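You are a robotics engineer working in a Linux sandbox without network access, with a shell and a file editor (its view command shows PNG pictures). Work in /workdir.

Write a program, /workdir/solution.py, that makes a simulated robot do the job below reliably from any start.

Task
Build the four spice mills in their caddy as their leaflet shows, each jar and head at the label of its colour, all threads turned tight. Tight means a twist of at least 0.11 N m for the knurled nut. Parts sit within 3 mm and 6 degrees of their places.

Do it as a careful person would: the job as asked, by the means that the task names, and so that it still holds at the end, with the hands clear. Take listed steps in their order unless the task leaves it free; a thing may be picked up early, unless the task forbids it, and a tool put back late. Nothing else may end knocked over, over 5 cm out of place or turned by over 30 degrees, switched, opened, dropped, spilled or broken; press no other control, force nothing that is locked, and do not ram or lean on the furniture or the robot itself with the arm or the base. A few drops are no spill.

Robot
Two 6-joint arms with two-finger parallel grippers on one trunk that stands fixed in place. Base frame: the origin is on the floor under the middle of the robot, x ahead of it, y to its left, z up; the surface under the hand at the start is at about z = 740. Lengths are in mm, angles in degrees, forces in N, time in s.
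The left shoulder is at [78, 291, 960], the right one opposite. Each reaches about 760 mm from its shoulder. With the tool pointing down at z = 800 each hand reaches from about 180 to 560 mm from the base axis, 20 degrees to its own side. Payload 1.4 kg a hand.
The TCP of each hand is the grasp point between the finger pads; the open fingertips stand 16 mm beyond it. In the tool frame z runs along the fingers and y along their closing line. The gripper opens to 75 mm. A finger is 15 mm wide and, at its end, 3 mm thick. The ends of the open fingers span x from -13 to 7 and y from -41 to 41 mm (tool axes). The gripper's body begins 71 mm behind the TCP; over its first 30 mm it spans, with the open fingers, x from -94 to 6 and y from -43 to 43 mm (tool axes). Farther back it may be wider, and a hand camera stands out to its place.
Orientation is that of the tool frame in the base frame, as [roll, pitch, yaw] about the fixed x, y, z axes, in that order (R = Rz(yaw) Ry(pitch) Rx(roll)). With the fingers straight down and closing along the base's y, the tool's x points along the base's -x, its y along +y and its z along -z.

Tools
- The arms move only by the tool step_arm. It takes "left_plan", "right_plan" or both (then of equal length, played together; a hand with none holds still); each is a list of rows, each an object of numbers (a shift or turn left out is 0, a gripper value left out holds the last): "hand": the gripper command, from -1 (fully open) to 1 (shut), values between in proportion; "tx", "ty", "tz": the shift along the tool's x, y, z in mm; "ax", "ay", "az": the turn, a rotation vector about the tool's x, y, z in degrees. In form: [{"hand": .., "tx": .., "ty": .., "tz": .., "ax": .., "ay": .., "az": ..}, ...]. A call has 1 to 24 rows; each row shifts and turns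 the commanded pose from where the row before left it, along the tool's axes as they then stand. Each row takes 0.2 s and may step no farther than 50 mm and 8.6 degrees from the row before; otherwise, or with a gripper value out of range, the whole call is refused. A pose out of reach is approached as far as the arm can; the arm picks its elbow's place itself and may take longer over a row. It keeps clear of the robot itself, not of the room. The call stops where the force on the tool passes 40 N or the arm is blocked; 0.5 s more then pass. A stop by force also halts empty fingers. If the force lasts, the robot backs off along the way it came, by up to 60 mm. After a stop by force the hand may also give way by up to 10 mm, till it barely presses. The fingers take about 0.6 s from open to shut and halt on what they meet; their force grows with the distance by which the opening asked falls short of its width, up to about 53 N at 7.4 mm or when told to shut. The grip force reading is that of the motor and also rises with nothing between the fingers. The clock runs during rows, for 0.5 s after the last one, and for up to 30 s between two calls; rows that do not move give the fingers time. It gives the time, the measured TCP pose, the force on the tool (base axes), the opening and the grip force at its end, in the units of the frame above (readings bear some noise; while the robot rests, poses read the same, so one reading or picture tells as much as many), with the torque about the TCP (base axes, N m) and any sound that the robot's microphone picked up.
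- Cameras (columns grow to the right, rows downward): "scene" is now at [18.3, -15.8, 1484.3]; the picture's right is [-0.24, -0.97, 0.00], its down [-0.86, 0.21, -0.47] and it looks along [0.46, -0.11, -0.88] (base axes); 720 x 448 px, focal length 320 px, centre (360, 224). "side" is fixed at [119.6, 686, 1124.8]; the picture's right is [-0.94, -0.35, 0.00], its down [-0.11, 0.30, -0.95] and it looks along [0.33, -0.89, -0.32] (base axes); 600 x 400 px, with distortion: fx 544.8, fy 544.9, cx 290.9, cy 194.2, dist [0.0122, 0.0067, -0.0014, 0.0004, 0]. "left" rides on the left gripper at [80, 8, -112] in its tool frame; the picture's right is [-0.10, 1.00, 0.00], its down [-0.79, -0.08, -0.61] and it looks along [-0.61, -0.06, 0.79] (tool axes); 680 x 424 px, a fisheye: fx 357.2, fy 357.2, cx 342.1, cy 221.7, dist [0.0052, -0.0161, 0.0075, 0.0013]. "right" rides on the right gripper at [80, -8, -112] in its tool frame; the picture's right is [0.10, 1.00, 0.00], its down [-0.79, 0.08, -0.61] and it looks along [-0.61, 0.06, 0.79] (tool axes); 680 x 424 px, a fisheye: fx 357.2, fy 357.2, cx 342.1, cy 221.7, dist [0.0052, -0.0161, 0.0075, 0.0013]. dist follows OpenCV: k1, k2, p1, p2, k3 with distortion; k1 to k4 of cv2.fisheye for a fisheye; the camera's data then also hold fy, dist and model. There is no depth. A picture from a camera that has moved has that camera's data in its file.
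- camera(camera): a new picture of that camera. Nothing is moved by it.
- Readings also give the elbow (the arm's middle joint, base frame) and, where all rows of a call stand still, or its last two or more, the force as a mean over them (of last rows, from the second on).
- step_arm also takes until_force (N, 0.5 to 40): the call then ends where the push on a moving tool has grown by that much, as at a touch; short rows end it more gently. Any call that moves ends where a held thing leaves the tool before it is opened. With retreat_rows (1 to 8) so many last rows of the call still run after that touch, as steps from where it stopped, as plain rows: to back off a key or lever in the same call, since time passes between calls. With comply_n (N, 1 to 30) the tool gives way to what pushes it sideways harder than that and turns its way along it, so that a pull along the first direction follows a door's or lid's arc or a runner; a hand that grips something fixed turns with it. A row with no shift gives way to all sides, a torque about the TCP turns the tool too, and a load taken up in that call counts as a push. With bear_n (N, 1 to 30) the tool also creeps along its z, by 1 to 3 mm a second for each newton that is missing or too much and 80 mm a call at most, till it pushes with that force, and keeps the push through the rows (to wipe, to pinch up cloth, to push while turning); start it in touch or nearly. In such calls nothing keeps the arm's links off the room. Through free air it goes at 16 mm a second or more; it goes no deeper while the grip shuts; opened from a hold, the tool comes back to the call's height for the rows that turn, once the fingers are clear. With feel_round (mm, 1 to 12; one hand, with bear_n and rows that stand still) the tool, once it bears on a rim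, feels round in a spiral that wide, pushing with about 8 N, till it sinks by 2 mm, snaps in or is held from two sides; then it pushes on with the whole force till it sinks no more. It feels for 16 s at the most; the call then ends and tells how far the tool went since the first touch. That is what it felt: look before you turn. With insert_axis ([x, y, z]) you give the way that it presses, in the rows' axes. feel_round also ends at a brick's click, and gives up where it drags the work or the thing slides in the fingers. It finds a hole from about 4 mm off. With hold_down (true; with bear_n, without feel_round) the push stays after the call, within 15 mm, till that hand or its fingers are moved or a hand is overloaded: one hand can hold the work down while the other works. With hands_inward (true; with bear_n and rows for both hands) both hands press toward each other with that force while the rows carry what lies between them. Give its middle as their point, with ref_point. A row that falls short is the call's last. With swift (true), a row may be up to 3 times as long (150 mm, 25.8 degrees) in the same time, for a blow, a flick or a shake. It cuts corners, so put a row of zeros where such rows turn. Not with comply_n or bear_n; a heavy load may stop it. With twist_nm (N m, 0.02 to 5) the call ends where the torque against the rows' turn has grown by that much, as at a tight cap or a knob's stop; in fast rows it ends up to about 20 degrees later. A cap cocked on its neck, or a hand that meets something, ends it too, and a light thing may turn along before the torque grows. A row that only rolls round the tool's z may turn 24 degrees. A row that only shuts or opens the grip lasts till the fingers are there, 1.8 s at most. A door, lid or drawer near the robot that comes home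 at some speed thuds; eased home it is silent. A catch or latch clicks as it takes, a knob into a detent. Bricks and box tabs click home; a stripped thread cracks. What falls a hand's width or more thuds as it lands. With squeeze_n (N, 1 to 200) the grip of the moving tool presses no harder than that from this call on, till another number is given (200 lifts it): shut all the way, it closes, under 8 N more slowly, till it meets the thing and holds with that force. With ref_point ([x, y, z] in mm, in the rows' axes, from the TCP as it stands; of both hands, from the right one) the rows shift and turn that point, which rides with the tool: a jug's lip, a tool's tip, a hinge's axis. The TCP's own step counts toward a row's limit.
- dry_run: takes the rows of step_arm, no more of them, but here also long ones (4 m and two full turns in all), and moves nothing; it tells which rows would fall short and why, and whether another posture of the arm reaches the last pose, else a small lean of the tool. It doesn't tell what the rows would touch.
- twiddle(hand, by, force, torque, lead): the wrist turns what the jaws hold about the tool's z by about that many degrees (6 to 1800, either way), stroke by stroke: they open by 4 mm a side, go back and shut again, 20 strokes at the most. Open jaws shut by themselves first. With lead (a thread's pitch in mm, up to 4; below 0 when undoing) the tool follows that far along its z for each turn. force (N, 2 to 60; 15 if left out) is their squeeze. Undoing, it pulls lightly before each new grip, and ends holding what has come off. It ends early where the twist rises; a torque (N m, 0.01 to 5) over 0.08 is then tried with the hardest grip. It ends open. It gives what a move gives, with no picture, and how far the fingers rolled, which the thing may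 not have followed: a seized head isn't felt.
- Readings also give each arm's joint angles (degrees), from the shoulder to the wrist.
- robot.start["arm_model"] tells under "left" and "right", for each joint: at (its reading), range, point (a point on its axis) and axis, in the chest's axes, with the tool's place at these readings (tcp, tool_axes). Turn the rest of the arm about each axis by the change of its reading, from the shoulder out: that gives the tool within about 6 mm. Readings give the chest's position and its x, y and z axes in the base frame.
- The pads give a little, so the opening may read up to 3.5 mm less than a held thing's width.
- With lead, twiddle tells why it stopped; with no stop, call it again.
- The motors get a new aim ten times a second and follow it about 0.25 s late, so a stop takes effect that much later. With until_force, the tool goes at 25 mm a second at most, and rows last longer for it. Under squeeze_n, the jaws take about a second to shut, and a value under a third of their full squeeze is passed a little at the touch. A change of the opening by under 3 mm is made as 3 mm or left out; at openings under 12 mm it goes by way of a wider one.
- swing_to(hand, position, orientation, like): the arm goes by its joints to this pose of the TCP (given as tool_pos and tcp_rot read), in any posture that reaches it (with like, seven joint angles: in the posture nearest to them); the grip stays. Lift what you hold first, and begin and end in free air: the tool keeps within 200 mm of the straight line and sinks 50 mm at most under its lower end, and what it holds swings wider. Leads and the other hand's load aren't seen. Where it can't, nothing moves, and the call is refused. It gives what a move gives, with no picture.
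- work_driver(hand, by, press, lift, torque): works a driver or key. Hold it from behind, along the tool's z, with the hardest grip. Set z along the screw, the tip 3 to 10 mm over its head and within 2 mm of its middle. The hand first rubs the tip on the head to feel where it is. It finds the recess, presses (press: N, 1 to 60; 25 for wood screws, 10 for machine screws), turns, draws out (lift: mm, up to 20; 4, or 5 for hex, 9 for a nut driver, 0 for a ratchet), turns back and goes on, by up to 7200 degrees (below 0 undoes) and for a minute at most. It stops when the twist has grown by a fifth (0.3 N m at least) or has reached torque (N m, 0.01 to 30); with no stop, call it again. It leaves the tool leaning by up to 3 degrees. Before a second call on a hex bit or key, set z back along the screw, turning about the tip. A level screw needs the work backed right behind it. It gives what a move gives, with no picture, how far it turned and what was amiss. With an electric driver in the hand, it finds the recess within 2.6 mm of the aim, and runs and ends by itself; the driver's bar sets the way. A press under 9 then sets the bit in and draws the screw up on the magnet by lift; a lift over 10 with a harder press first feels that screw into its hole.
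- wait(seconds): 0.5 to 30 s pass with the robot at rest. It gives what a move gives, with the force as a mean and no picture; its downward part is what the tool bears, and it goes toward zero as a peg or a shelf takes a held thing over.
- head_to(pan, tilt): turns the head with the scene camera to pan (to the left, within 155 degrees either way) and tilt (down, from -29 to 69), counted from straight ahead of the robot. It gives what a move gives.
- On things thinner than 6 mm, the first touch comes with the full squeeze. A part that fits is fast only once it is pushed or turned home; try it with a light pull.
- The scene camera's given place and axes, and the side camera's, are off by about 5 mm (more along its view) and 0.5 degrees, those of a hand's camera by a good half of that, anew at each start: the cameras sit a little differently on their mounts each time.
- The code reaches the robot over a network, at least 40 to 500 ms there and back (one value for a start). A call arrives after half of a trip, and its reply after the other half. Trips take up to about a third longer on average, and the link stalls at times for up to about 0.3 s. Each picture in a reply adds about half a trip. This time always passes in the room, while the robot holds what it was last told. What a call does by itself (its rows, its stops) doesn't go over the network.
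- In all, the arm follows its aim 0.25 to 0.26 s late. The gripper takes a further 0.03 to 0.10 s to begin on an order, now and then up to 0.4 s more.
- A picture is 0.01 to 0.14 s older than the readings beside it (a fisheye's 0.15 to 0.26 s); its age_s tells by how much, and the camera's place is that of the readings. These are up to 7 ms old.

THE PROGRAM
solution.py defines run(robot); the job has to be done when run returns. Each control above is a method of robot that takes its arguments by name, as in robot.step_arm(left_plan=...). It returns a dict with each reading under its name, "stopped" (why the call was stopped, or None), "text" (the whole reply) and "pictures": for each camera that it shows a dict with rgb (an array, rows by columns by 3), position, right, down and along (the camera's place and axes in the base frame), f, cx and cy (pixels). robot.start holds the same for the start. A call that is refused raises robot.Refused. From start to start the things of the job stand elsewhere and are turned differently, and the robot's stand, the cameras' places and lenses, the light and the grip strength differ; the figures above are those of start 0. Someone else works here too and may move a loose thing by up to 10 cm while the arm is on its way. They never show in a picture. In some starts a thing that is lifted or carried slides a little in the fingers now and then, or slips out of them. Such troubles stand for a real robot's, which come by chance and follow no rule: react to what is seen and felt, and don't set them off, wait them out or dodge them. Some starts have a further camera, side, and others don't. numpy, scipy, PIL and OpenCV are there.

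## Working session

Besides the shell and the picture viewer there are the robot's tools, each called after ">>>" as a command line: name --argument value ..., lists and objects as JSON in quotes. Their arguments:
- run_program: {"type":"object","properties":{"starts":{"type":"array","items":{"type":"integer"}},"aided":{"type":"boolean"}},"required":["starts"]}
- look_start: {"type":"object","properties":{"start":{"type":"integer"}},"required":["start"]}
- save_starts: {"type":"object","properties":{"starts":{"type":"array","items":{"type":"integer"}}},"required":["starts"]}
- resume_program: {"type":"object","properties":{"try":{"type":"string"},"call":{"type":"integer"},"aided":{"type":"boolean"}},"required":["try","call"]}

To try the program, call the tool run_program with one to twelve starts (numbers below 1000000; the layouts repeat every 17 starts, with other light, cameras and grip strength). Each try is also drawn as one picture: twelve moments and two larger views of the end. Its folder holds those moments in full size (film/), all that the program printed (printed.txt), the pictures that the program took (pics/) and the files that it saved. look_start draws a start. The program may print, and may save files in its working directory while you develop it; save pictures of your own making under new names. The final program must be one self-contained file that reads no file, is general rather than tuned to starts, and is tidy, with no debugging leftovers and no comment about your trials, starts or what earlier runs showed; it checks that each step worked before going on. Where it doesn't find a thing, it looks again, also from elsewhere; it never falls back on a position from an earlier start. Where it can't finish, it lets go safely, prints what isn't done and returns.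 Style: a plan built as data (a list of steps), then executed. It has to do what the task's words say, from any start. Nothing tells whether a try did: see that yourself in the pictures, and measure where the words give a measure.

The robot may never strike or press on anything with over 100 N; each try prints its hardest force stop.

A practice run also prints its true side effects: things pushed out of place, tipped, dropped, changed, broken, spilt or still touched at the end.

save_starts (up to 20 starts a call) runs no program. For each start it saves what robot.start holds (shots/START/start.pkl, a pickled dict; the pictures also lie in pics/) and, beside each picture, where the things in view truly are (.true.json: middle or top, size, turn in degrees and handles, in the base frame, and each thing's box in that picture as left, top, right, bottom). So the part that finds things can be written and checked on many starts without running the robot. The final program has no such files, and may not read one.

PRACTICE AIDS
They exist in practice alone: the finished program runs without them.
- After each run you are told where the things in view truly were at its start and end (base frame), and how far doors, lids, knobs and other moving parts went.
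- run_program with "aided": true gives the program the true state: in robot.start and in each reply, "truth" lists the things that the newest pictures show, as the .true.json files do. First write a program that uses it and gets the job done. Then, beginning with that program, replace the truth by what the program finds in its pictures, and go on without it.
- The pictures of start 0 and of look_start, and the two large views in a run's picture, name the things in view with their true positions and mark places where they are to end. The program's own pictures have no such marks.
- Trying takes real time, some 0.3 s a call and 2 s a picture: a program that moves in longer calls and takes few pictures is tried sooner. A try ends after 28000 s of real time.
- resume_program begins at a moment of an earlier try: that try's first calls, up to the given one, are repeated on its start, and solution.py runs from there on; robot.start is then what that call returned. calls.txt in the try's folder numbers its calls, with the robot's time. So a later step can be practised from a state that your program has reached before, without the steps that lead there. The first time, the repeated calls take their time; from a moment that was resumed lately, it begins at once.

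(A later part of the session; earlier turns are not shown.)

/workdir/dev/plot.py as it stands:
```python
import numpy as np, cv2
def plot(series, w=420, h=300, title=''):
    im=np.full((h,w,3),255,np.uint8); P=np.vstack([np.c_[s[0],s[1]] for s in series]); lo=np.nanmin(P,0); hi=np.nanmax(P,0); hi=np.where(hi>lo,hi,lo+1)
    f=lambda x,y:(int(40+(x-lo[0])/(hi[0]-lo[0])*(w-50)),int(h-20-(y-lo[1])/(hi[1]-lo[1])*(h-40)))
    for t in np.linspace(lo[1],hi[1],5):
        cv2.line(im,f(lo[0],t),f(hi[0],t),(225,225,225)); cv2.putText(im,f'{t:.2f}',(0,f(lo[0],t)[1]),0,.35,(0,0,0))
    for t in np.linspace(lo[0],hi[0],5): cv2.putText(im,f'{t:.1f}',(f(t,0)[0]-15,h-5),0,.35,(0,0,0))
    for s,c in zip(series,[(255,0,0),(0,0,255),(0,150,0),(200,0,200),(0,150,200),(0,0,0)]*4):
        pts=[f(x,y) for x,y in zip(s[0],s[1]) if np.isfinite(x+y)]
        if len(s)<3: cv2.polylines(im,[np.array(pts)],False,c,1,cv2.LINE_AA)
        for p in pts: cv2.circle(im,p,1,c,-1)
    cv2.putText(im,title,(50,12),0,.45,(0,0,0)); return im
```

```bash
cd /workdir && cat src/70_skills.py
```

```text
# ---------------------------------------------------------------- taking and giving

# What a part is aimed by, and its seat over that thing's foot; over the seat, the heights of its mouth, aim and release.
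WayIn = namedtuple("WayIn", "base seat mouth aim release")
WAYS_IN = {"jar": WayIn("caddy", FLOOR, 17.5, 32, 0), "ring": WayIn("jar", 85, 6.3, 45, 0.5), "cone": WayIn("jar", 85, 34.5, 50, 4),
           "head": WayIn("jar", 83, 9, 45, 0.5), "nut": WayIn("head", 30, 5.8, 22, 0)}
NUDGES = [(0, 0), (0, 0), (2, 0), (-2, 0), (0, 2), (0, -2), (4, 0), (-4, 0)]
FAINT = 0.55


class Missing(Trouble):
    """A thing is not where it was last seen."""

    def __init__(self, thing):
        super().__init__(f"the {thing} is not where it was")
        self.thing = thing


def base_of(part):
    return next(thing for thing in part.supports if thing.kind == WAYS_IN[part.kind].base)


class Skills(Hands):
    """Taking, bringing and screwing, each steered by the hand's camera."""

    carried = grip = None

    def in_hand(self, arm):
        tcp, rot = arm.pose()
        return Thing(self.load.kind, tcp + rot @ self.load.place, rot @ self.load.axes)

    def hold(self, arm, thing):
        tcp, rot = arm.pose()
        self.load = Thing(thing.kind, (thing.place - tcp) @ rot, rot.T @ thing.axes)

    def holds(self, arm, kind):
        return abs(arm.width - GRIPS[kind].width) < 3

    def spot(self, view, thing, doubt=3.0, hiding=()):
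        """Correct where a standing thing is by a close view; gives the shift."""
        turning = {"jar": 1.0, "caddy": 0.15}.get(thing.kind, 0.0) * doubt
        found = fit(thing, view, (doubt, doubt, 0, 0, 0, turning), 2 + doubt, covered_by([*self.room.without(thing), *hiding]))
        note('spot', thing, found.place - thing.place, round((found.yaw - thing.yaw) / DEG, 1), round(found.score, 2))  #DEV
        snap(f'spot {thing.kind} {found.score:.2f}', view, found, *hiding)  #DEV
        if found.score < FAINT:
            raise Missing(thing)
        shift = found.place - thing.place
        thing.place, thing.axes = found.place, found.axes
        return shift

    def check_neighbours(self, view, thing):
        """Make sure that the loose things round a thing still stand where they did."""
        scores = []  #DEV
        for other in self.room.without(thing):
            if other.kind in TOPS and not other.supports and np.linalg.norm(other.place - view.place) < 300:
                match = Match(OUTLINES[other.kind], [view], other.place, other.axes, covered_by(self.room.without(other)))
                whole = len(outline(OUTLINES[other.kind], (view.place - other.place) @ other.axes)[0])
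                if match.count > 0.8 * whole:
                    score = match(other.place + lattice(span(5, 1), span(5, 1), [0]), other.axes).max()
                    scores.append((other.kind, round(float(score), 2)))  #DEV
                    if score < 0.4:
                        snap(f'neighbour {other.kind} {score:.2f}', view, other)  #DEV
                        raise Missing(other)
        note('neighbours', scores)  #DEV

    def check_load(self, arm, view):
        """Correct how the load sits in the fingers by a view."""
        held = self.in_hand(arm)
        if not self.holds(arm, held.kind):
            snap(f'lost {held.kind}', view, held)  #DEV
            raise Trouble(f"the {held} has slipped out")
        found = fit(held, view, (1.0, 0.4, 0.7, 0.4, 2, 0), 3.0, frame=view.tool)
        if found.score < 0.85:
            found = max(found, fit_slid(held, view), key=lambda thing: thing.score)
        note('load', found.kind, (found.place - held.place) @ view.tool, turn_of(view.tool.T @ found.axes @ held.axes.T @ view.tool) / DEG, round(found.score, 2), arm.width)  #DEV
        snap(f'load {found.kind} {found.score:.2f}', view, found)  #DEV
        self.hold(arm, found)

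    def take(self, thing, grip):
        """Go down a grip's lane, shut the fingers on a thing and lift it."""
        arm, hold = grip.arm, GRIPS[thing.kind]
        self.travel(arm, *grip.pose(thing, grip.rise), hold.opening)
        view, yaw = arm.look(), thing.yaw
        self.spot(view, thing)
        self.check_neighbours(view, thing)
        if thing.kind == "jar":
            grip.rot = about_z(thing.yaw - yaw) @ grip.rot
        if grip.rise > 45:
            arm.glide(*grip.pose(thing, 45))
            self.spot(arm.look(), thing)
        arm.glide(*grip.pose(thing, 3), free=False)
        self.spot(arm.look(), thing, 2.0)
        tcp, rot = grip.pose(thing, 1)
        arm.settle(tcp + rot @ PAD, rot, PAD, (1.2, 1.2, 1.2, 2, 2, 2.5), 3)
        miss = arm.miss(tcp + rot @ PAD, rot, PAD)
        note('take miss', miss, felt(arm))  #DEV
        if np.linalg.norm(miss[:3]) > 4:
            raise Trouble(f"the fingers do not get down to the {thing}")
        arm.shut(hold.squeeze)
        note('shut', felt(arm))  #DEV
        if not self.holds(arm, thing.kind):
            raise Trouble(f"the fingers did not get hold of the {thing}")
        self.hold(arm, thing)
        self.load.place[1] = 0
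        self.carried, self.grip = thing, grip
        self.room.things.remove(thing)
        self.leave(thing, grip)
        note('lifted', self.load.place, felt(arm))  #DEV

    def leave(self, thing, grip):
        for rise in sorted({45, grip.rise}):
            grip.arm.glide(*grip.pose(thing, rise))

    def withdraw(self, arm):
        """Draw the hand up out of wherever it is."""
        tcp, rot = arm.pose()
        way = lane(tcp, rot, RISES)
        usable = np.cumprod(arm.reaches(arm.chain.solve(way, np.tile(rot, (len(way), 1, 1))), 0.0))
        end = RISES[np.argmax(usable * (100 + np.minimum(self.room.gap(way, rot, self.bulk(arm.width)), 20)))]
        for rise in sorted({min(end, 45), end} - {0}):
            arm.glide(lane(tcp, rot, rise), rot)

    def tool_for(self, goal, rot):
        """The pose of the tool, near these axes, that brings the load to a goal."""
        axes = rot @ self.load.axes
        rot = turn(np.cross(axes[:, 2], goal.axes[:, 2])) @ rot
        if goal.kind == "jar":
            axes = goal.axes.T @ rot @ self.load.axes
            rot = about_z(-wrap(np.arctan2(axes[1, 0], axes[0, 0]), np.pi / 2)) @ rot
        return goal.place - rot @ self.load.place, rot

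    def sight(self, arm, goal, doubt, resting=None):
        """Correct the load and its goal by one view; a load that rests on the mouth also tells the goal's height."""
        view = arm.look()
        self.check_load(arm, view)
        if goal.supports:
            base, held = base_of(goal), self.in_hand(arm)
            offset = (goal.place - base.place) @ base.axes
            if resting is not None:
                error = np.clip(held.place[2] - goal.place[2] - resting, -3, 3) * UP
                view.place, held.place = view.place - error, held.place - error
            self.spot(view, base, doubt, [held])
            goal.place, goal.axes = base.place + base.axes @ offset, base.axes

    def lower(self, grip, goal, height, nudge=(0, 0)):
        """Steer the load toward a height over its goal; gives how far it then stands from the goal."""
        arm, rot = grip.arm, self.tool_for(goal, grip.rot)[1]
        across = np.cross(rot[:, 1], UP) * nudge[0] + rot[:, 1] * nudge[1]
        arm.steer(goal.place + across + height * UP, rot, self.load.place, free=False)
        note('lower', round(height, 1), nudge, self.in_hand(arm).place - goal.place, felt(arm))  #DEV
        return self.in_hand(arm).place - goal.place

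    def bring(self, grip, goal, mouth, aim):
        """Carry the load down a grip's lane to just over the mouth of its goal."""
        arm = grip.arm
        tcp, rot = self.tool_for(goal, grip.rot)
        self.travel(arm, lane(tcp, rot, grip.rise), rot)
        self.sight(arm, goal, 3.0)
        if grip.rise > aim + 10:
            for rise in sorted({max(aim, 45), aim}, reverse=True):
                tcp, rot = self.tool_for(goal, grip.rot)
                arm.glide(lane(tcp, rot, rise), rot)
            self.sight(arm, goal, 2.0)
        tcp, rot = self.tool_for(goal, grip.rot)
        arm.glide(tcp + (mouth + 7) * UP, rot, 4)
        self.sight(arm, goal, 1.0)
        for height in (4.5, 3, 2):
            if np.linalg.norm(self.lower(grip, goal, mouth + height)[:2]) < 0.8:
                break

    def insert(self, grip, goal):
        """Bring the load through its mouth down to its seat, feeling for the way in where it is held up."""
        way = WAYS_IN[goal.kind]
        self.bring(grip, goal, way.mouth, way.aim)
        inside, passed = max(way.mouth - 9, 0.5), max(way.mouth - 5, 2.8)
        for nudge in NUDGES:
            if self.lower(grip, goal, inside, nudge)[2] < passed or self.lower(grip, goal, inside - 2, nudge)[2] < passed:
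                break
            self.sight(grip.arm, goal, 1.5, way.mouth)
        else:
            raise Trouble(f"the {goal} does not go in")
        if inside > way.release + 3:
            tcp, rot = self.tool_for(goal, grip.rot)
            grip.arm.glide(tcp + way.release * UP, rot, 3, free=False)
            note('seated', self.in_hand(grip.arm).place - goal.place, felt(grip.arm))  #DEV
            if self.in_hand(grip.arm).place[2] > goal.place[2] + way.release + 4:
                raise Trouble(f"the {goal} sticks on its way in")

    def let_go(self, arm, goal):
        """Open the fingers, and note that what they carried now stands at a goal."""
        arm.open(GRIPS[goal.kind].width + 15)
        thing, self.carried, self.load = self.carried, None, None
        thing.place, thing.axes, thing.supports = goal.place, goal.axes, goal.supports
        self.room.things.append(thing)

    def set_down(self, grip, stop):
        """Stand the load on the table."""
        self.bring(grip, stop, 0, 45)
        if min(self.lower(grip, stop, height)[2] for height in (0, -2)) > 4:
            raise Trouble(f"something lies under the {stop}")
        self.let_go(grip.arm, stop)
        self.leave(stop, grip)

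    def seating(self, view, part):
        """How high (mm) and how aslant (degrees) a part stands in its seat, by a view."""
        base = base_of(part)
        level = base.place[2] + WAYS_IN[part.kind].seat
        part.place = part.place + self.spot(view, base, 2.0)
        if part.kind != "jar":
            part.place[:2] = base.place[:2]
        play = {"jar": (1.2, 1.2, 3, 2, 2, 2), "nut": (0.15, 0.15, 2, 0.5, 0.5, 0)}.get(part.kind, (0.4, 0.4, 3, 2, 2, 0))
        found = fit(part, view, play, 4, covered_by(self.room.without(part)))
        height, slant = found.place[2] - level, np.arccos(found.axes[2, 2]) / DEG
        note('seating', part, found.place - part.place, 'height', round(height, 2), 'slant', round(slant, 1), 'score', round(found.score, 2))  #DEV
        snap(f'seat {part.kind} {found.score:.2f} h{height:.1f}', view, found, base)  #DEV
        if found.score < FAINT:
            raise Missing(part)
        part.place[2] = found.place[2] if part.kind == "nut" or height > 3.2 else level
        if part.kind == "jar":
            part.place[:2], part.axes = found.place[:2], about_z(found.yaw)
        return height, slant

    def swing(self, arm, place, point, rot, start, end):
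        """Turn the tool about the upright through a place, where a point of the tool stays."""
        rots = about_z(np.r_[np.linspace(start, end, int(abs(end - start) / DEG / 6.5) + 2)[1:], end]) @ rot
        arm.follow(arm.joints_for(place - rots @ point, rots), free=False)
        return arm.reply[arm.side + "_moment"][2]

    def start_thread(self, grip, goal):
        """Set the nut in hand on its spindle and give it a first turn."""
        arm, way = grip.arm, WAYS_IN["nut"]
        for _ in range(3):
            self.bring(grip, goal, way.mouth, way.aim)
            for nudge in NUDGES:
                self.lower(grip, goal, way.mouth - 2.5, nudge)
                self.lower(grip, goal, way.mouth - 4.5, nudge)
                self.sight(arm, goal, 1.5, way.mouth)
                offset = self.in_hand(arm).place - goal.place
                note('nut offset', offset)  #DEV
                if np.linalg.norm(offset[:2]) < 0.9:
                    break
            rot = self.tool_for(goal, grip.rot)[1]
            self.swing(arm, goal.place + (way.mouth - 4.5) * UP, self.load.place, rot, 0, -grip.arc)
            note('first turn', self.in_hand(arm).place - goal.place, felt(arm))  #DEV
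            self.sight(arm, goal, 1.5, way.mouth - 0.8)
            offset = self.in_hand(arm).place - goal.place
            note('nut offset after', offset)  #DEV
            caught, point = np.linalg.norm(offset[:2]) < 1.5, self.load.place
            if caught:
                goal.place[2] += 5
                self.let_go(arm, goal)
            self.swing(arm, goal.place + (5 if caught else 9) * UP, point, rot, -grip.arc, 0)
            if caught:
                return
            self.leave(goal, grip)
        raise Trouble("the nut does not take its thread")

    def turn_tight(self, nut, grip):
        """Turn a nut down stroke by stroke, till it lies on its head and the twist has grown well past tight."""
        arm, rot = grip.arm, grip.rot
        point = (nut.place - grip.pose(nut)[0]) @ rot
        running, squeeze, twisted, idle = [0.06], 30, False, 0
        for _ in range(45):
            height, _ = self.seating(arm.look(), nut)
            if twisted and height < 1.5:
                return
            idle += height < 0.4 or twisted
            if idle > 2:
                squeeze, idle = min(squeeze + 10, 50), 0
            arm.settle(nut.place + 1.5 * UP, rot, point, (1.0, 1.0, 1.2, 2, 2, 5), 3)
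            arm.shut(squeeze)
            if not self.holds(arm, "nut"):
                raise Trouble("the fingers did not get hold of the nut")
            tcp, now = arm.pose()
            held, twists, angle = (nut.place - tcp) @ now * [1, 0, 1], [], 0.0
            before = felt(arm)  #DEV
            for end in np.linspace(0, -grip.arc, 2 if height > 1.5 else int(grip.arc / DEG / 35) + 2)[1:]:
                twists.append(self.swing(arm, nut.place - 1.0 * UP, held, rot, angle, end))
                angle, twisted = end, (np.array(twists) > np.median(running) + 0.15).sum() >= 2
                if twisted:
                    break
            if height > 1.5:
                running += twists
            note('stroke', round(height, 2), squeeze, 'twists', twists, 'held', held - point, self.in_tool(arm, held) - nut.place, before, felt(arm))  #DEV
            arm.open(GRIPS["nut"].opening)
            self.swing(arm, nut.place + 4 * UP, point, rot, angle, 0)
        raise Trouble("the nut does not get tight")

    def in_tool(self, arm, point):  #DEV
        tcp, rot = arm.pose(); return tcp + rot @ point  #DEV
```

```bash
cd /workdir && cat src/80_steps.py dev/head.py dev/main.py dev/sn.py dev/lib.py
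```

```text
# ---------------------------------------------------------------- the steps of the job

ORDER = list(WAYS_IN)


class Job(Skills):
    """The steps of the plan, and what to do when one goes wrong."""

    def __init__(self, robot):
        super().__init__(robot)
        self.mills = {colour: [] for colour in COLOURS}
        self.tight, self.lost = [], []

    def loose(self, kind):
        return [part for part in self.room.parts(kind) if not any(part in mill for mill in self.mills.values())]

    def seat(self, colour, kind, below):
        """The place of a part in the mill of a colour, on the parts below it."""
        goal = Thing(kind, np.zeros(3))
        goal.supports, goal.colour = [self.caddy, *below], colour
        base = base_of(goal)
        goal.place = base.place + base.axes @ [0, self.pockets[colour] * (kind == "jar"), WAYS_IN[kind].seat]
        goal.axes = base.axes
        return goal

    def grips_on(self, thing, beside=None):
        return grips_on(self.room, self.arms, thing, self.room.without(thing) if beside is None else beside)

    def clear_way(self):
        """Move to the front those loose parts that the built mills would put out of reach."""
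        built = []
        for colour in COLOURS:
            jar = self.seat(colour, "jar", [])
            built += [jar, self.seat(colour, "head", [jar])]
        for part in [part for kind in ORDER[1:] for part in self.loose(kind)]:
            later = least_cost(self.grips_on(part, self.room.without(part, *self.room.parts("jar")) + built))
            takes = self.grips_on(part) if later > 7 else {}
            if least_cost(takes) < later - 3:
                stops = stops_for(self.room, self.arms, part, self.room.without(part) + built)
                _, take, put, stop = min(((*best_pair(takes, there), stop) for stop, there in stops), key=lambda leg: leg[0])
                note('CLEAR', part, part.place, round(later, 1), round(least_cost(takes), 1), stop.place)  #DEV
                if take:
                    self.take(part, take)
                    self.set_down(put, stop)

    def next_pair(self, kind):
        """The loose part and the seat for it that are the easiest now."""
        parts = self.loose(kind)
        goals = [self.seat(colour, kind, mill) for colour, mill in self.mills.items() if len(mill) == ORDER.index(kind)]
        if not parts:
            raise Trouble(f"no loose {kind} was found")
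        takes, gives = [self.grips_on(part) for part in parts], [self.grips_on(goal) for goal in goals]
        costs = np.array([[min(best_pair(take, give)[0], least_cost(take) + least_cost(give) + 8)
                           + 10 * HOPELESS * (part.colour not in (None, goal.colour))
                           for goal, give in zip(goals, gives)] for part, take in zip(parts, takes)])
        row, column = min(zip(*linear_sum_assignment(costs)), key=lambda pair: costs[pair])
        return parts[row], goals[column]

    def mount(self, kind):
        """Put one more part of a kind in its place."""
        part, goal = self.next_pair(kind)
        for _ in range(3):
            take, give, end = plan_carry(self.room, self.arms, part, goal)
            note('CARRY', part, part.place, 'to', goal.colour, take.arm.side, 'lean', round(take.lean / DEG), [(round(np.arctan2(-g.rot[0, 1], g.rot[1, 1]) / DEG), g.rise, round(g.cost, 1)) for g in (take, give)], round(give.arc / DEG), '' if end is goal else end.place)  #DEV
            self.take(part, take)
            if end is goal:
                break
            self.set_down(give, end)
        else:
            raise Trouble(f"no grip brings the {part} to its place")
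        if kind == "nut":
            self.start_thread(give, goal)
        else:
            self.insert(give, goal)
            self.let_go(give.arm, goal)
            give.arm.glide(*give.pose(goal, 30))
            height, slant = self.seating(give.arm.look(), part)
            if height > 3.2 + 3 * (kind == "jar") or slant > 5:
                raise Trouble(f"the {part} does not sit right")
        self.mills[goal.colour].append(part)
        self.leave(goal, give)

    def screw_on(self):
        """Put one more nut on and turn it tight."""
        def slack():
            return [mill[-1] for mill in self.mills.values() if len(mill) == len(ORDER) and mill[-1] not in self.tight]
        if not slack():
            self.mount("nut")
        nut = slack()[0]
        grip = min(self.grips_on(nut).values(), key=lambda grip: grip.cost, default=None)
        if grip is None:
            raise Trouble("no arm can turn the nut")
        note('TIGHTEN', grip.arm.side, 'lean', round(grip.lean / DEG), round(np.arctan2(-grip.rot[0, 1], grip.rot[1, 1]) / DEG), 'arc', round(grip.arc / DEG), round(grip.cost, 1))  #DEV
        self.travel(grip.arm, *grip.pose(nut, grip.rise), GRIPS["nut"].opening)
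        self.seating(grip.arm.look(), nut)
        for rise in (45, 4):
            grip.arm.glide(*grip.pose(nut, rise))
        self.turn_tight(nut, grip)
        self.tight.append(nut)
        self.leave(nut, grip)

    def find_again(self, thing):
        """Look for a loose part round its last place, then all over the table."""
        views, known = [], self.room.without(thing)
        near = thing.place + lattice([-40, 40], [-50, 50], [0])
        near[:, 2] = TABLE
        for places in (near, lattice([300, 450, 600], np.arange(-520, 300, 160), [TABLE])):
            for place in places:
                views += self.look_at(place, nearby(views, place, 300), 280)
            for found in candidates(thing.kind, views, known, count=6)[:3]:
                views += self.look_at(found.place, nearby(views, found.place, 300))
                refine(found, nearby(views, found.place), hidden=covered_by(known))
                note('candidate', found, found.place, round(found.score, 2), found.seen)  #DEV
                snap(f'candidate {found.kind} {found.score:.2f}', views[-1], found)  #DEV
                if found.score > SURE[thing.kind] and found.seen > 1:
                    thing.place, thing.axes, thing.supports = found.place, found.axes, ()
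                    self.room.things.append(thing)
                    return
        raise Trouble(f"the {thing} cannot be found")

    def put_aside(self, arm):
        """Stand what the hand carries on a bare spot."""
        key = arm.side, self.grip.lean
        stops = [(there[key], stop) for stop, there in stops_for(self.room, self.arms, self.carried, self.room.things) if key in there]
        if not stops:
            raise Trouble(f"there is no spot for the {self.carried}")
        self.set_down(*min(stops, key=lambda stop: stop[0].cost))

    def recover(self, trouble):
        """Free the hand, and find what has gone astray."""
        if isinstance(trouble, Missing) and trouble.thing.kind != "caddy" and not any(trouble.thing in mill[:-1] for mill in self.mills.values()):
            self.lost.append(trouble.thing)
            self.room.things.remove(trouble.thing)
            for mill in self.mills.values():
                mill[:] = [part for part in mill if part is not trouble.thing]
        arm = self.busy
        if arm is not None:
            if self.carried and not self.holds(arm, self.carried.kind):
                self.carried.place = self.in_hand(arm).place
                self.lost.append(self.carried)
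                self.carried = self.load = None
            if not self.carried:
                arm.open(arm.width + 14)
            self.withdraw(arm)
            if self.carried:
                self.put_aside(arm)
        while self.lost:
            self.find_again(self.lost[0])
            self.lost.pop(0)

    def perform(self, action, *details):
        """Do one step, and try again from a safe state when it goes wrong."""
        trouble = None
        for _ in range(6):
            try:
                if trouble:
                    self.recover(trouble)
                getattr(self, action)(*details)
                return
            except Trouble as new:
                trouble = new
                print(f"{action}: {trouble}")
                note('TROUBLE', trouble)  #DEV
                checkpoint(self); DEV.get('halt') and 1 / 0  #DEV
        raise trouble

    def undone(self):
        missing = [f"the {colour} mill's {kind}" for colour, mill in self.mills.items() for kind in ORDER[len(mill):]]
        return missing + [f"tightening the {colour} mill's nut" for colour, mill in self.mills.items()
                          if len(mill) == len(ORDER) and mill[-1] not in self.tight]


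PLAN = ([("survey",)]
        + [("clear_way",), ("mount", "jar")] * 4
        + [("mount", "ring")] * 4
        + [("mount", "cone")] * 4
        + [("mount", "head")] * 4
        + [("screw_on",)] * 4
        + [("park",)])
import pickle, os, copy, time as _time
import numpy as np
np.set_printoptions(precision=2, suppress=True, linewidth=220, legacy='1.25')
DEV = {'calls': 0, 'n': 0}
def note(*a):
    if DEV.get('quiet'): return
    if DEV.get('stdout'): print(*a); return
    with open('log.txt', 'a') as f: print(f"[{DEV['calls']}]", *a, file=f)
class Counted:
    def __init__(s, r): s.r = r; s.start = r.start; s.Refused = r.Refused
    def __getattr__(s, k):
        f = getattr(s.r, k)
        def g(**kw):
            out = f(**kw); DEV['calls'] += 1; return out
        return g
def slim(v):
    return {k: x for k, x in vars(v).items() if k not in ('field', 'mask')}
def freeze(o):
    "object graph -> plain data, so that it can be read under another module name"
    import io
    class P(pickle.Pickler):
        def persistent_id(s, x):
            if isinstance(x, type) and x.__name__ in ('Thing', 'Arm', 'Chain', 'Room', 'Hands', 'Job', 'View', 'Grip', 'Mill'): return x.__name__
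            if type(x).__name__ in ('Counted', 'FakeRobot', 'SimRobot'): return 'robot'
    b = io.BytesIO(); P(b).dump(o); return b.getvalue()
def thaw(data, robot=None):
    import io
    class U(pickle.Unpickler):
        def persistent_load(s, k): return robot if k == 'robot' else (globals().get('Job', globals()['Hands']) if k == 'Hands' else globals()[k])
    return U(io.BytesIO(data)).load()
def checkpoint(job):
    open(f"state_{DEV['calls']:04d}.pkl", 'wb').write(freeze(job))
    pickle.dump(DEV.get('trace', []), open('trace.pkl', 'wb'))
def snap(tag, view, *things):
    "picture with outlines"
    import cv2
    os.makedirs('snaps', exist_ok=True); DEV['n'] += 1
    U = []
    for t in things:
        pts, _ = outline(OUTLINES[t.kind], (view.place - t.place) @ t.axes); U.append(view.project(t.place + pts @ t.axes.T))
    c = (U[0].min(0) + U[0].max(0)) / 2; r = max(60, (U[0].max(0) - U[0].min(0)).max() * .75)
    s = 330 / (2 * r); M = np.array([[-s, 0, 165 + s * c[0]], [0, -s, 165 + s * c[1]]])
    im = cv2.warpAffine((255 * (view.rgb / 255.) ** .7).astype(np.uint8), M, (330, 330), flags=cv2.INTER_CUBIC)[..., ::-1].copy()
    for u, col in zip(U, ((0, 255, 255), (255, 0, 255), (0, 255, 0), (255, 255, 0))):
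        for p in u @ M[:, :2].T + M[:, 2]:
            if np.abs(p).max() < 1000: cv2.circle(im, (int(p[0] * 16), int(p[1] * 16)), 10, col, -1, cv2.LINE_AA, 4)
    cv2.putText(im, f"{DEV['calls']} {tag}", (3, 12), 0, .42, (0, 255, 0))
    name = f"snaps/{DEV['calls']:04d}_{DEV['n']:03d}_{tag.replace(' ', '_')}"
    cv2.imwrite(name + '.png', im)
    open(name + '.pkl', 'wb').write(freeze((slim(view), things)))
def resume(robot, run, call):
    DEV['calls'] = call
    job = thaw(open(f'/workdir/runs/{run}/state_{call:04d}.pkl', 'rb').read(), Counted(robot))
    return job
def felt(arm):
    r = arm.reply; s = arm.side
    extra = [k + str(v) for k, v in r.items() if not (k.startswith(('left', 'right', 'chest', 'head')) or k in ('time', 'text', 'pictures', 'stopped'))]
    return f"F{np.array(r[s + '_ft_force'])} Mz{r[s + '_moment'][2]} w{arm.width} g{r[s + '_grasp_force']} {extra or ''}"


def run(robot):
    job, first = Job(Counted(robot)), 0
    if RESUME:
        job = resume(robot, *RESUME); first = job.step
    t0 = _time.time()
    try:
        for job.step in range(first, len(PLAN)):
            checkpoint(job)
            note('STEP', job.step, PLAN[job.step], 'robot time', job.arms['right'].reply['time'], 'real', round(_time.time() - t0))
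            job.perform(*PLAN[job.step])
    except Trouble as trouble:
        note('GAVE UP', trouble)
        print("Not done:", len(job.undone()))
    else:
        note('DONE'); print('done')
import sys,glob,cv2,numpy as np
run=sys.argv[1]; lo=int(sys.argv[2]) if len(sys.argv)>2 else 0; hi=int(sys.argv[3]) if len(sys.argv)>3 else 99999; key=sys.argv[4] if len(sys.argv)>4 else ''
F=[f for f in sorted(glob.glob(f'/workdir/runs/{run}/snaps/*.png')) if lo<=int(f.split('/')[-1][:4])<=hi and key in f.split('/')[-1]][:20]
I=[cv2.imread(f) for f in F]; n=4 if len(I)<=16 else 5
while len(I)%n: I.append(I[0]*0)
cv2.imwrite('/workdir/v/a.png',np.vstack([np.hstack(I[k:k+n]) for k in range(0,len(I),n)]))
import os; os.environ['OMP_NUM_THREADS']='1'
import pickle, glob, json, sys, time
sys.path.insert(0,'/workdir'); sys.path.insert(0,'/workdir/dev')
exec(open('/workdir/dev/head.py').read()); DEV['stdout']=True
for f in sorted(glob.glob('/workdir/src/*.py')): exec(compile(open(f).read(),f,'exec'))
cv2.setNumThreads(1)
from mont import mont
from plot import plot
np.set_printoptions(precision=2,suppress=True,linewidth=200)
class FakeRobot:
    def __init__(s,n): s.start=pickle.load(open(f'/workdir/shots/{n%17}/start.pkl','rb'))
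def mkview(d):
    v=View.__new__(View); v.__dict__.update(d); return v
def truth(n):
    T={}
    for f in glob.glob(f'/workdir/shots/{n%17}/pics/*.true.json'):
        for t in json.load(open(f))['things']: T[(t['name'],tuple(t['centre']))]=t
    return list(T.values())
def save(name,rgb): cv2.imwrite('/workdir/v/'+name+'.png',np.clip(rgb[...,::-1] if rgb.ndim==3 else rgb,0,255).astype(np.uint8))

def load(run,n=23):
    "calibrated views + arms of a survey log (cached)"
    st=int(run.split('start')[1]); f=f'/workdir/runs/{run}/cal2.pkl'
    arms={s:Arm(FakeRobot(st),s) for s in ('left','right')}
    V=[mkview(v) for v in pickle.load(open(f'/workdir/runs/{run}/log.pkl','rb'))[0]]
    if not os.path.exists(f):
        calibrate(arms,V[:n])
        for v in V[n:]:
            a=arms[v.side]; v.tcp,v.tool=a.chain.pose(v.joints+a.offsets); v.place=v.tcp+v.tool@a.mount[0]; v.axes=v.tool@a.mount[1]
        pickle.dump(([(v.tcp,v.tool,v.place,v.axes) for v in V],{s:(a.offsets,a.mount,a.chain.tilt,a.chain.shift) for s,a in arms.items()}),open(f,'wb'))
    P,C=pickle.load(open(f,'rb'))
    for v,p in zip(V,P): v.tcp,v.tool,v.place,v.axes=p
    for s,a in arms.items(): a.offsets,a.mount,a.chain.tilt,a.chain.shift=C[s]
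    return V,arms
def bright(rgb,g=.7): return (255*(rgb/255.)**g).astype(np.uint8)
def overlay(v,edges,place,axes=np.eye(3),r=50,size=330,centre=None,dots=True):
    pts,_=outline(edges,(v.place-place)@axes); uv=v.project(place+pts@axes.T)
    c=(uv.min(0)+uv.max(0))/2 if centre is None else v.project(centre)
    if r is None: r=(uv.max(0)-uv.min(0)).max()*.6+4
    s=size/(2*r); M=np.array([[-s,0,size/2+s*c[0]],[0,-s,size/2+s*c[1]]])
    im=cv2.warpAffine(bright(v.rgb),M,(size,size),flags=cv2.INTER_CUBIC)[...,::-1].copy()
    if dots:
        for p in uv@M[:,:2].T+M[:,2]: cv2.circle(im,(int(p[0]*16),int(p[1]*16)),14,(0,255,255),-1,cv2.LINE_AA,4)
    return im
def snaps(run,key=''):
    out=[]
    for f in sorted(glob.glob(f'/workdir/runs/{run}/snaps/*{key}*.pkl')):
        d,things=thaw(open(f,'rb').read()); out.append((os.path.basename(f)[:-4],mkview(d),things))
    return out
```

View /workdir/start0/pics/000_scene.png

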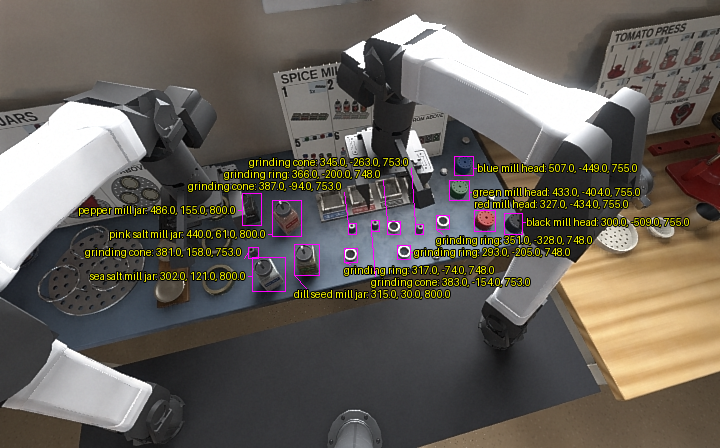

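```bash
cd /workdir && nproc && free -g && ls runs | tail -20 && sed -n 1,140p runs/020_start0/log.txt | cut -c1-220
```

```text
2
               total        used        free      shared  buff/cache   available
Mem:               3           0           3           0           0           3
Swap:              0           0           0
011_start11
011_start13
011_start14
011_start16
011_start2
011_start3
011_start5
011_start6
011_start7
012_start0
013_start0
014_start0
015_start0
016_start0
017_start0
018_start0
019_start0
020_start0
020_start1
021_start1
[0] STEP 0 ('survey',) robot time 0.0 real 0
[52] calibration 0.59 0.56 [-0.61 -0.16  0.01  1.72 -2.34  4.65] [-0.43  0.96 -0.42  2.   -1.97  2.26] [0.18 0.12 0.13]
[52] jar [([429.0, 60.0, 740.0], 1.17, 14), ([292.0, 121.0, 741.0], 1.14, 6), ([476.0, 155.0, 739.0], 1.07, 10), ([304.0, 29.0, 741.0], 1.06, 6), ([300.0, -435.0, 736.0], 0.48, 3), ([453.0, 214.0, 740.0], 0.34, 7)]
[52] head [([495.0, -450.0, 739.0], 1.64, 5), ([288.0, -509.0, 741.0], 1.63, 3), ([315.0, -434.0, 741.0], 1.58, 3), ([421.0, -405.0, 740.0], 1.52, 6), ([428.0, 341.0, 740.0], 0.76, 3), ([419.0, 234.0, 735.0], 0.61, 8)]
[52] ring [([339.0, -329.0, 741.0], 1.74, 5), ([354.0, -200.0, 741.0], 1.72, 10), ([281.0, -205.0, 742.0], 1.65, 6), ([305.0, -75.0, 742.0], 1.64, 7), ([579.0, -494.0, 736.0], 0.77, 2), ([380.0, -484.0, 735.0], 0.57, 3)]
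[52] cone [([376.0, -95.0, 740.0], 1.33, 9), ([372.0, -155.0, 740.0], 1.32, 10), ([370.0, 158.0, 740.0], 1.27, 6), ([333.0, -264.0, 740.0], 1.24, 7), ([637.0, 368.0, 741.0], 0.63, 1), ([379.0, -484.0, 740.0], 0.62, 3)]
[52] nut [([585.0, -498.0, 739.0], 1.35, 2), ([492.0, -392.0, 739.0], 1.34, 5), ([380.0, -485.0, 740.0], 1.33, 3), ([255.0, -281.0, 741.0], 1.11, 6), ([372.0, 330.0, 740.0], 0.49, 3), ([292.0, 321.0, 736.0], 0.44, 4)]
[52] level [-0.57 -0.04] [ 362.48 -241.54  740.44] [0.6, 1.5, 0.2, 0.4, 0.2, 0.4, -0.3, -0.1, 0.2, -0.2, 0.0, 0.3, 0.8, 0.9, -0.4, -0.5, -0.6, -0.5, 0.3, -0.5, -0.2, -0.5]
[84] jar [([428.0, 60.0, 740.0], 1.12, 20), ([291.0, 120.0, 740.0], 1.09, 8), ([304.0, 29.0, 740.0], 1.06, 9), ([475.0, 155.0, 740.0], 1.02, 16), ([248.0, -501.0, 740.0], 0.28, 4), ([461.0, 301.0, 740.0], 0.28, 8)]
[84] head [([495.0, -450.0, 740.0], 1.49, 9), ([316.0, -435.0, 740.0], 1.46, 5), ([421.0, -405.0, 740.0], 1.44, 8), ([288.0, -510.0, 740.0], 1.41, 5), ([428.0, 342.0, 740.0], 0.74, 4), ([507.0, 237.0, 740.0], 0.51, 8)]
[84] ring [([354.0, -200.0, 740.0], 1.64, 13), ([305.0, -75.0, 740.0], 1.64, 9), ([339.0, -329.0, 740.0], 1.64, 7), ([281.0, -205.0, 740.0], 1.55, 8), ([506.0, 239.0, 740.0], 0.48, 7), ([577.0, -494.0, 740.0], 0.45, 5)]
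[84] cone [([371.0, -155.0, 740.0], 1.27, 13), ([376.0, -95.0, 740.0], 1.26, 14), ([369.0, 158.0, 740.0], 1.25, 10), ([332.0, -263.0, 740.0], 1.12, 11), ([437.0, 328.0, 740.0], 0.34, 4), ([374.0, -485.0, 740.0], 0.32, 5)
[84] nut [([380.0, -486.0, 740.0], 1.1, 5), ([586.0, -498.0, 740.0], 1.09, 5), ([255.0, -281.0, 740.0], 1.08, 8), ([492.0, -392.0, 740.0], 1.06, 9), ([372.0, 330.0, 740.0], 0.47, 4), ([512.0, 237.0, 740.0], 0.41, 7)]
[84] head [array([43., 59., 90.]), array([201.,  99.,  98.]), array([ 81.5, 119.5,  85.5]), array([56. , 55. , 56.5])] ['blue', 'red', 'green', 'black']
[84] jar [array([84., 43., 41.]), array([55., 65., 82.]), array([51., 70., 51.]), array([29., 28., 29.])] ['red', 'blue', 'green', 'black']
[84] pockets [array([ 83.,  99., 126.]), array([143.,  79.,  77.]), array([99., 97., 93.]), array([ 99., 124.,  96.])] {'blue': 117.0, 'red': 39.0, 'black': -39.0, 'green': -117.0}
[84] STEP 1 ('clear_way',) robot time 194.0 real 146
[84] STEP 2 ('mount', 'jar') robot time 194.0 real 160
[84] CARRY green jar [303.5  29.  740. ] to green right lean 10 [(84, 65.0, 0.1), (0, 65.0, 0.0)] 180 
[87] spot green jar [ 0.18  0.54 -0.  ] 0.5 1.22
[87] neighbours [('jar', 1.13)]
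[89] spot green jar [-0.32  0.49 -0.  ] -0.0 1.1
[91] spot green jar [-0.26  0.49 -0.  ] 0.2 1.1
[94] take miss [ 0.62  0.97  2.59  0.57 -0.15  0.63] F[ 1.3  1.7 -1. ] Mz0.04 w68.0 g0.1 
[95] shut F[ 1.5  1.3 -0.2] Mz0.02 w44.7 g26.0 
[97] lifted [ 7.88  0.   63.87] F[ 0.2  0.1 -3. ] Mz-0.03 w44.7 g26.0 
[100] load jar [-1.18  0.22 -0.19] [ 0.16 -1.1   0.  ] 1.01 44.7
[100] spot caddy [ 0.33  0.31 -0.  ] 0.1 1.45
[103] load jar [-0.23  0.1  -0.08] [-0.05 -0.24  0.  ] 0.88 44.7
[103] spot caddy [-0.28 -0.37 -0.  ] -0.0 1.43
[105] load jar [-0.57  0.05  0.02] [-0.1  -0.29 -0.  ] 0.89 44.7
[105] spot caddy [ 0.05  0.31 -0.  ] 0.0 1.46
[106] lower 22.0 (0, 0) [-0.77 -0.79 20.55] F[-0.5  0.3  0. ] Mz0.01 w44.7 g26.3 
[107] lower 20.5 (0, 0) [-0.81 -0.34 20.17] F[-1.1 -0.2 -1. ] Mz0.08 w44.7 g25.7 
[108] lower 19.5 (0, 0) [-0.94 -0.46 20.05] F[-1.  -0.4 -0.2] Mz0.01 w44.7 g26.1 
[109] lower 8.5 (0, 0) [-3.26 -0.99 14.54] F[-3.3 -0.5  4.3] Mz0.08 w44.7 g26.7 
[110] lower 6.5 (0, 0) [-2.99 -0.82 14.52] F[-2.2 -0.5  5.7] Mz0.11 w44.7 g26.0 
[111] load jar [-0.64  0.11  0.02] [ 0.01 -0.45  0.  ] 0.97 44.7
[111] spot caddy [ 0.92  1.18 -0.  ] -0.0 1.11
[112] lower 8.5 (0, 0) [-3.42 -1.38 14.74] F[-2.6  1.   5.5] Mz-0.08 w44.7 g26.0 
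[113] lower 6.5 (0, 0) [-3.58 -1.45 14.48] F[-3.9  0.7  5.3] Mz-0.11 w44.7 g25.8 
[114] load jar [-0.19  0.07  0.1 ] [-0.08 -0.01  0.  ] 0.94 44.7
[114] spot caddy [ 0.26  0.08 -0.  ] -0.0 1.12
[115] lower 8.5 (2, 0) [-3.48 -1.58 14.63] F[-4.2  0.1  3.8] Mz-0.04 w44.7 g26.0 
[116] lower 6.5 (2, 0) [-3.05 -1.76 14.48] F[-3.4  0.6  5.2] Mz-0.06 w44.7 g26.3 
[117] load jar [-0.17  0.1   0.09] [-0.05 -0.08 -0.  ] 0.95 44.7
[117] spot caddy [ 0.5  -0.13 -0.  ] 0.0 1.06
[118] lower 8.5 (-2, 0) [-3.52 -0.93 14.49] F[-3.1 -0.1  5.7] Mz-0.04 w44.7 g25.7 
[119] lower 6.5 (-2, 0) [-3.23 -1.32 14.45] F[-3.9  0.1  6. ] Mz0.03 w44.7 g26.5 
[120] load jar [-0.17  0.04  0.09] [-0.04 -0.08 -0.  ] 0.96 44.7
[120] spot caddy [-0.19  0.25 -0.  ] 0.0 1.06
[121] lower 8.5 (0, 2) [-2.55 -0.92 14.67] F[-2.  -1.   4.9] Mz0.03 w44.7 g25.9 
[122] lower 6.5 (0, 2) [-2.55 -0.84 14.47] F[-2.8 -0.4  5.8] Mz0.03 w44.7 g25.7 
[123] load jar [-0.15  0.04  0.1 ] [-0.03 -0.03  0.  ] 0.99 44.7
[123] spot caddy [-0.01  0.73 -0.  ] 0.0 1.07
[124] lower 8.5 (0, -2) [-2.45 -3.14 14.44] F[-2.7  0.4  6.1] Mz-0.05 w44.7 g26.4 
[125] lower 6.5 (0, -2) [-2.75 -3.26 14.18] F[-3.4  1.1  5.9] Mz-0.06 w44.7 g26.3 
[126] load jar [0.08 0.01 0.03] [-0.    0.14  0.  ] 0.97 44.7
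[126] spot caddy [ 0.45 -1.4   0.  ] -0.1 1.01
[127] lower 8.5 (4, 0) [-2.91 -1.81 14.35] F[-3.3  0.3  6. ] Mz-0.02 w44.7 g25.8 
[128] lower 6.5 (4, 0) [-2.76 -1.   14.22] F[-1.2  0.3  6.5] Mz-0.06 w44.7 g25.5 
[129] load jar [-0.03  0.04  0.06] [-0.03  0.01  0.  ] 0.99 44.7
[129] spot caddy [ 0.2   0.43 -0.  ] 0.0 1.09
[130] lower 8.5 (-4, 0) [-3.22 -0.29 14.39] F[-2.5  0.6  5.4] Mz-0.03 w44.7 g26.2 
[131] lower 6.5 (-4, 0) [-3.21 -1.04 14.21] F[-3.3 -0.5  4.6] Mz0.01 w44.7 g26.0 
[132] load jar [-0.1   0.03  0.02] [-0.01 -0.1   0.  ] 0.99 44.7
[132] spot caddy [-0.36  0.14 -0.  ] -0.0 1.04
[132] TROUBLE the green jar does not go in
[135] load jar [ 0.15 -0.02 -0.01] [0.14 0.09 0.  ] 1.06 44.7
[137] load jar [-0.04 -0.06 -0.06] [ 0.04 -0.07  0.  ] 1.05 44.7
[139] load jar [ 0.04 -0.08 -0.01] [0.04 0.06 0.  ] 1.12 44.7
[140] lower 4.5 (0, 0) [ 0.51 -0.03  4.07] F[ 0.1  0.6 -0.2] Mz-0.05 w44.7 g25.5 
[141] lower 0 (0, 0) [-0.03 -0.    0.04] F[ 0.2 -2.1  4.2] Mz0.01 w44.7 g25.8 
[142] lower -2 (0, 0) [-0.02  0.1  -0.05] F[-0.3 -1.8  5.5] Mz0.04 w44.7 g25.4 
[145] CARRY green jar [ 310. -140.  740.] to green right lean 10 [(30, 65.0, 0.0), (0, 65.0, 0.0)] 180 
[147] spot green jar [-2.11 -3.22 -0.  ] -0.9 1.23
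[147] neighbours [('ring', 1.83), ('ring', 1.73), ('cone', 1.41), ('cone', 1.56)]
[149] spot green jar [-1.12  0.56 -0.  ] 0.2 1.15
[151] spot green jar [ 0.34  0.24 -0.  ] 0.1 1.02
[152] take miss [-0.74 -0.59  0.67 -0.25  0.25  0.12] F[-0.3  0.3  1.2] Mz0.03 w67.6 g0.1 
[153] shut F[ 1.1 -0.7  5.1] Mz0.02 w44.7 g25.8 
[155] lifted [ 9.85  0.   65.04] F[ 0.8  0.5 -3.6] Mz-0.04 w44.7 g25.4 
[157] load jar [-0.58  0.11 -0.1 ] [ 0.07 -0.47  0.  ] 1.06 44.7
[157] spot caddy [-1.3  -2.65  0.  ] -0.2 1.42
[160] load jar [-0.3   0.08  0.05] [-0.08 -0.24  0.  ] 0.91 44.7
[160] spot caddy [ 0.05  1.16 -0.  ] 0.1 1.46
[162] load jar [-0.32  0.03 -0.01] [-0.03 -0.17 -0.  ] 0.87 44.7
[162] spot caddy [0.08 0.54 0.  ] 0.0 1.41
[163] lower 22.0 (0, 0) [-1.63  0.05 20.37] F[-0.4 -0.9  0. ] Mz0.02 w44.7 g25.8 
[164] lower 20.5 (0, 0) [ 0.95  0.02 20.04] F[-0.8 -1.3 -0.3] Mz0.02 w44.7 g26.4 
[165] lower 19.5 (0, 0) [ 0.43  0.26 19.1 ] F[-0.1  0.4 -0.7] Mz0.03 w44.7 g25.4 
[166] lower 8.5 (0, 0) [-0.14  0.06  7.73] F[ 0.7 -0.3 -0.5] Mz-0.04 w44.7 g25.8 
[167] seated [ 0.33 -0.21  0.59] F[-0.4 -1.5  0.4] Mz-0.03 w44.7 g25.8 
[170] spot caddy [-0.03  0.26 -0.  ] 0.0 1.36
[170] seating green jar [ 0.88 -0.55 -1.26] height -1.26 slant 1.1 score 1.05
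[172] STEP 3 ('clear_way',) robot time 368.8 real 298
[172] STEP 4 ('mount', 'jar') robot time 368.8 real 312
[172] CARRY red jar [428.25  60.25 740.  ] to red right lean 15 [(29, 65.0, 0.1), (0, 65.0, 0.1)] 180 
[174] spot red jar [-0.84 -0.49 -0.  ] -1.4 1.27
[174] neighbours [('cone', 1.25)]
[176] spot red jar [-0.49  0.33 -0.  ] 0.1 1.2
[178] spot red jar [ 0.26 -0.34 -0.  ] 0.3 1.03
[181] take miss [ 0.51  0.36  0.81 -0.25 -0.04  1.1 ] F[-1.5 -2.4 -0.2] Mz0.03 w67.8 g0.0 
[182] shut F[-2.5 -1.7  1.7] Mz0.0 w45.4 g26.1 
[184] lifted [10.67  0.   63.36] F[ 1.1  2.7 -3.7] Mz-0.01 w45.4 g26.3 
[186] load jar [-0.13  0.06  0.31] [ 0.09 -0.23  0.  ] 1.11 45.4
[186] spot caddy [ 0.53 -2.35 -0.  ] -0.2 1.42
[189] load jar [-0.16  0.07  0.13] [-0.03 -0.03 -0.  ] 1.08 45.4
[189] spot caddy [-0.46  2.14 -0.  ] 0.1 1.43
[191] load jar [-0.09 -0.01  0.08] [ 0.01 -0.02 -0.  ] 1.06 45.4
[191] spot caddy [-0.48 -0.29 -0.  ] 0.0 1.47
[192] lower 22.0 (0, 0) [-1.99 -1.08 19.04] F[-1.   0.1 -2.2] Mz-0.02 w45.4 g26.0 
[193] lower 20.5 (0, 0) [-1.33 -0.67 19.11] F[-2.4 -0.8 -2.1] Mz0.08 w45.4 g31.4 
[194] lower 19.5 (0, 0) [ 0.93  1.71 19.15] F[-2.7 -0.7 -1.8] Mz0.03 w45.4 g31.3 
[195] lower 8.5 (0, 0) [ 0.86  0.83 14.26] F[-4.7 -2.4  2.1] Mz-0.11 w45.4 g30.7 
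[196] lower 6.5 (0, 0) [ 0.75  0.63 14.17] F[-4.8 -2.4  2.8] Mz-0.14 w45.4 g30.7 
[197] load jar [-0.18  0.02  0.09] [-0.04 -0.17  0.  ] 1.02 45.4
[197] spot caddy [ 1.15 -1.89 -0.  ] -0.0 1.12
[198] lower 8.5 (0, 0) [-0.13  2.75 13.98] F[-3.3 -1.9  1.6] Mz-0.03 w45.4 g31.1 
[199] lower 6.5 (0, 0) [-0.13  2.15 13.58] F[-5.2 -1.7  3.6] Mz-0.06 w45.4 g31.0 
[200] load jar [-0.1   0.01  0.05] [-0.04 -0.09  0.  ] 1.0 45.4
[200] spot caddy [-0.07 -0.81 -0.  ] 0.1 1.1
[201] lower 8.5 (2, 0) [ 0.09  3.16 13.65] F[-4.7 -1.5  2.6] Mz-0.03 w45.1 g30.5 
[202] lower 6.5 (2, 0) [ 0.19  3.15 13.54] F[-5.2 -2.3  2.7] Mz-0.06 w45.1 g31.1 
[203] load jar [0.01 0.05 0.06] [-0.03  0.02 -0.  ] 1.0 45.1
[203] spot caddy [ 0.07  0.15 -0.  ] 0.0 1.07
[204] lower 8.5 (-2, 0) [ 0.33  2.05 13.68] F[-4.  -1.3  2.9] Mz-0.15 w45.1 g31.1 
[205] lower 6.5 (-2, 0) [-1.27  1.72  2.58] F[-0.7 -0.6 -1.8] Mz0.03 w45.1 g30.5 
[206] seated [-0.23  1.19  0.44] F[ 3.6  1.6 -2.1] Mz-0.03 w45.1 g30.7 
[209] spot caddy [ 2.15  2.34 -0.  ] -0.0 1.14
[209] seating red jar [ 1.2  -0.45 -1.73] height -1.73 slant 2.2 score 1.18
[211] STEP 5 ('clear_way',) robot time 446.5 real 370
[211] STEP 6 ('mount', 'jar') robot time 446.5 real 385
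[211] CARRY blue jar [290.75 120.5  740.  ] to blue right lean 5 [(17, 65.0, 0.3), (0, 65.0, 0.1)] 180 
[211] TIGHT WAY -3.9
[214] spot blue jar [ 0.96  0.75 -0.  ] 0.0 1.17
[214] neighbours []
[216] spot blue jar [-0.72  0.28 -0.  ] -0.2 1.26
[218] spot blue jar [-0.31 -0.1   0.  ] 0.4 1.18
[221] take miss [-0.01 -0.31  1.56  0.12  0.51  0.14] F[-0.2 -1.7  1. ] Mz0.02 w68.0 g0.0 
```

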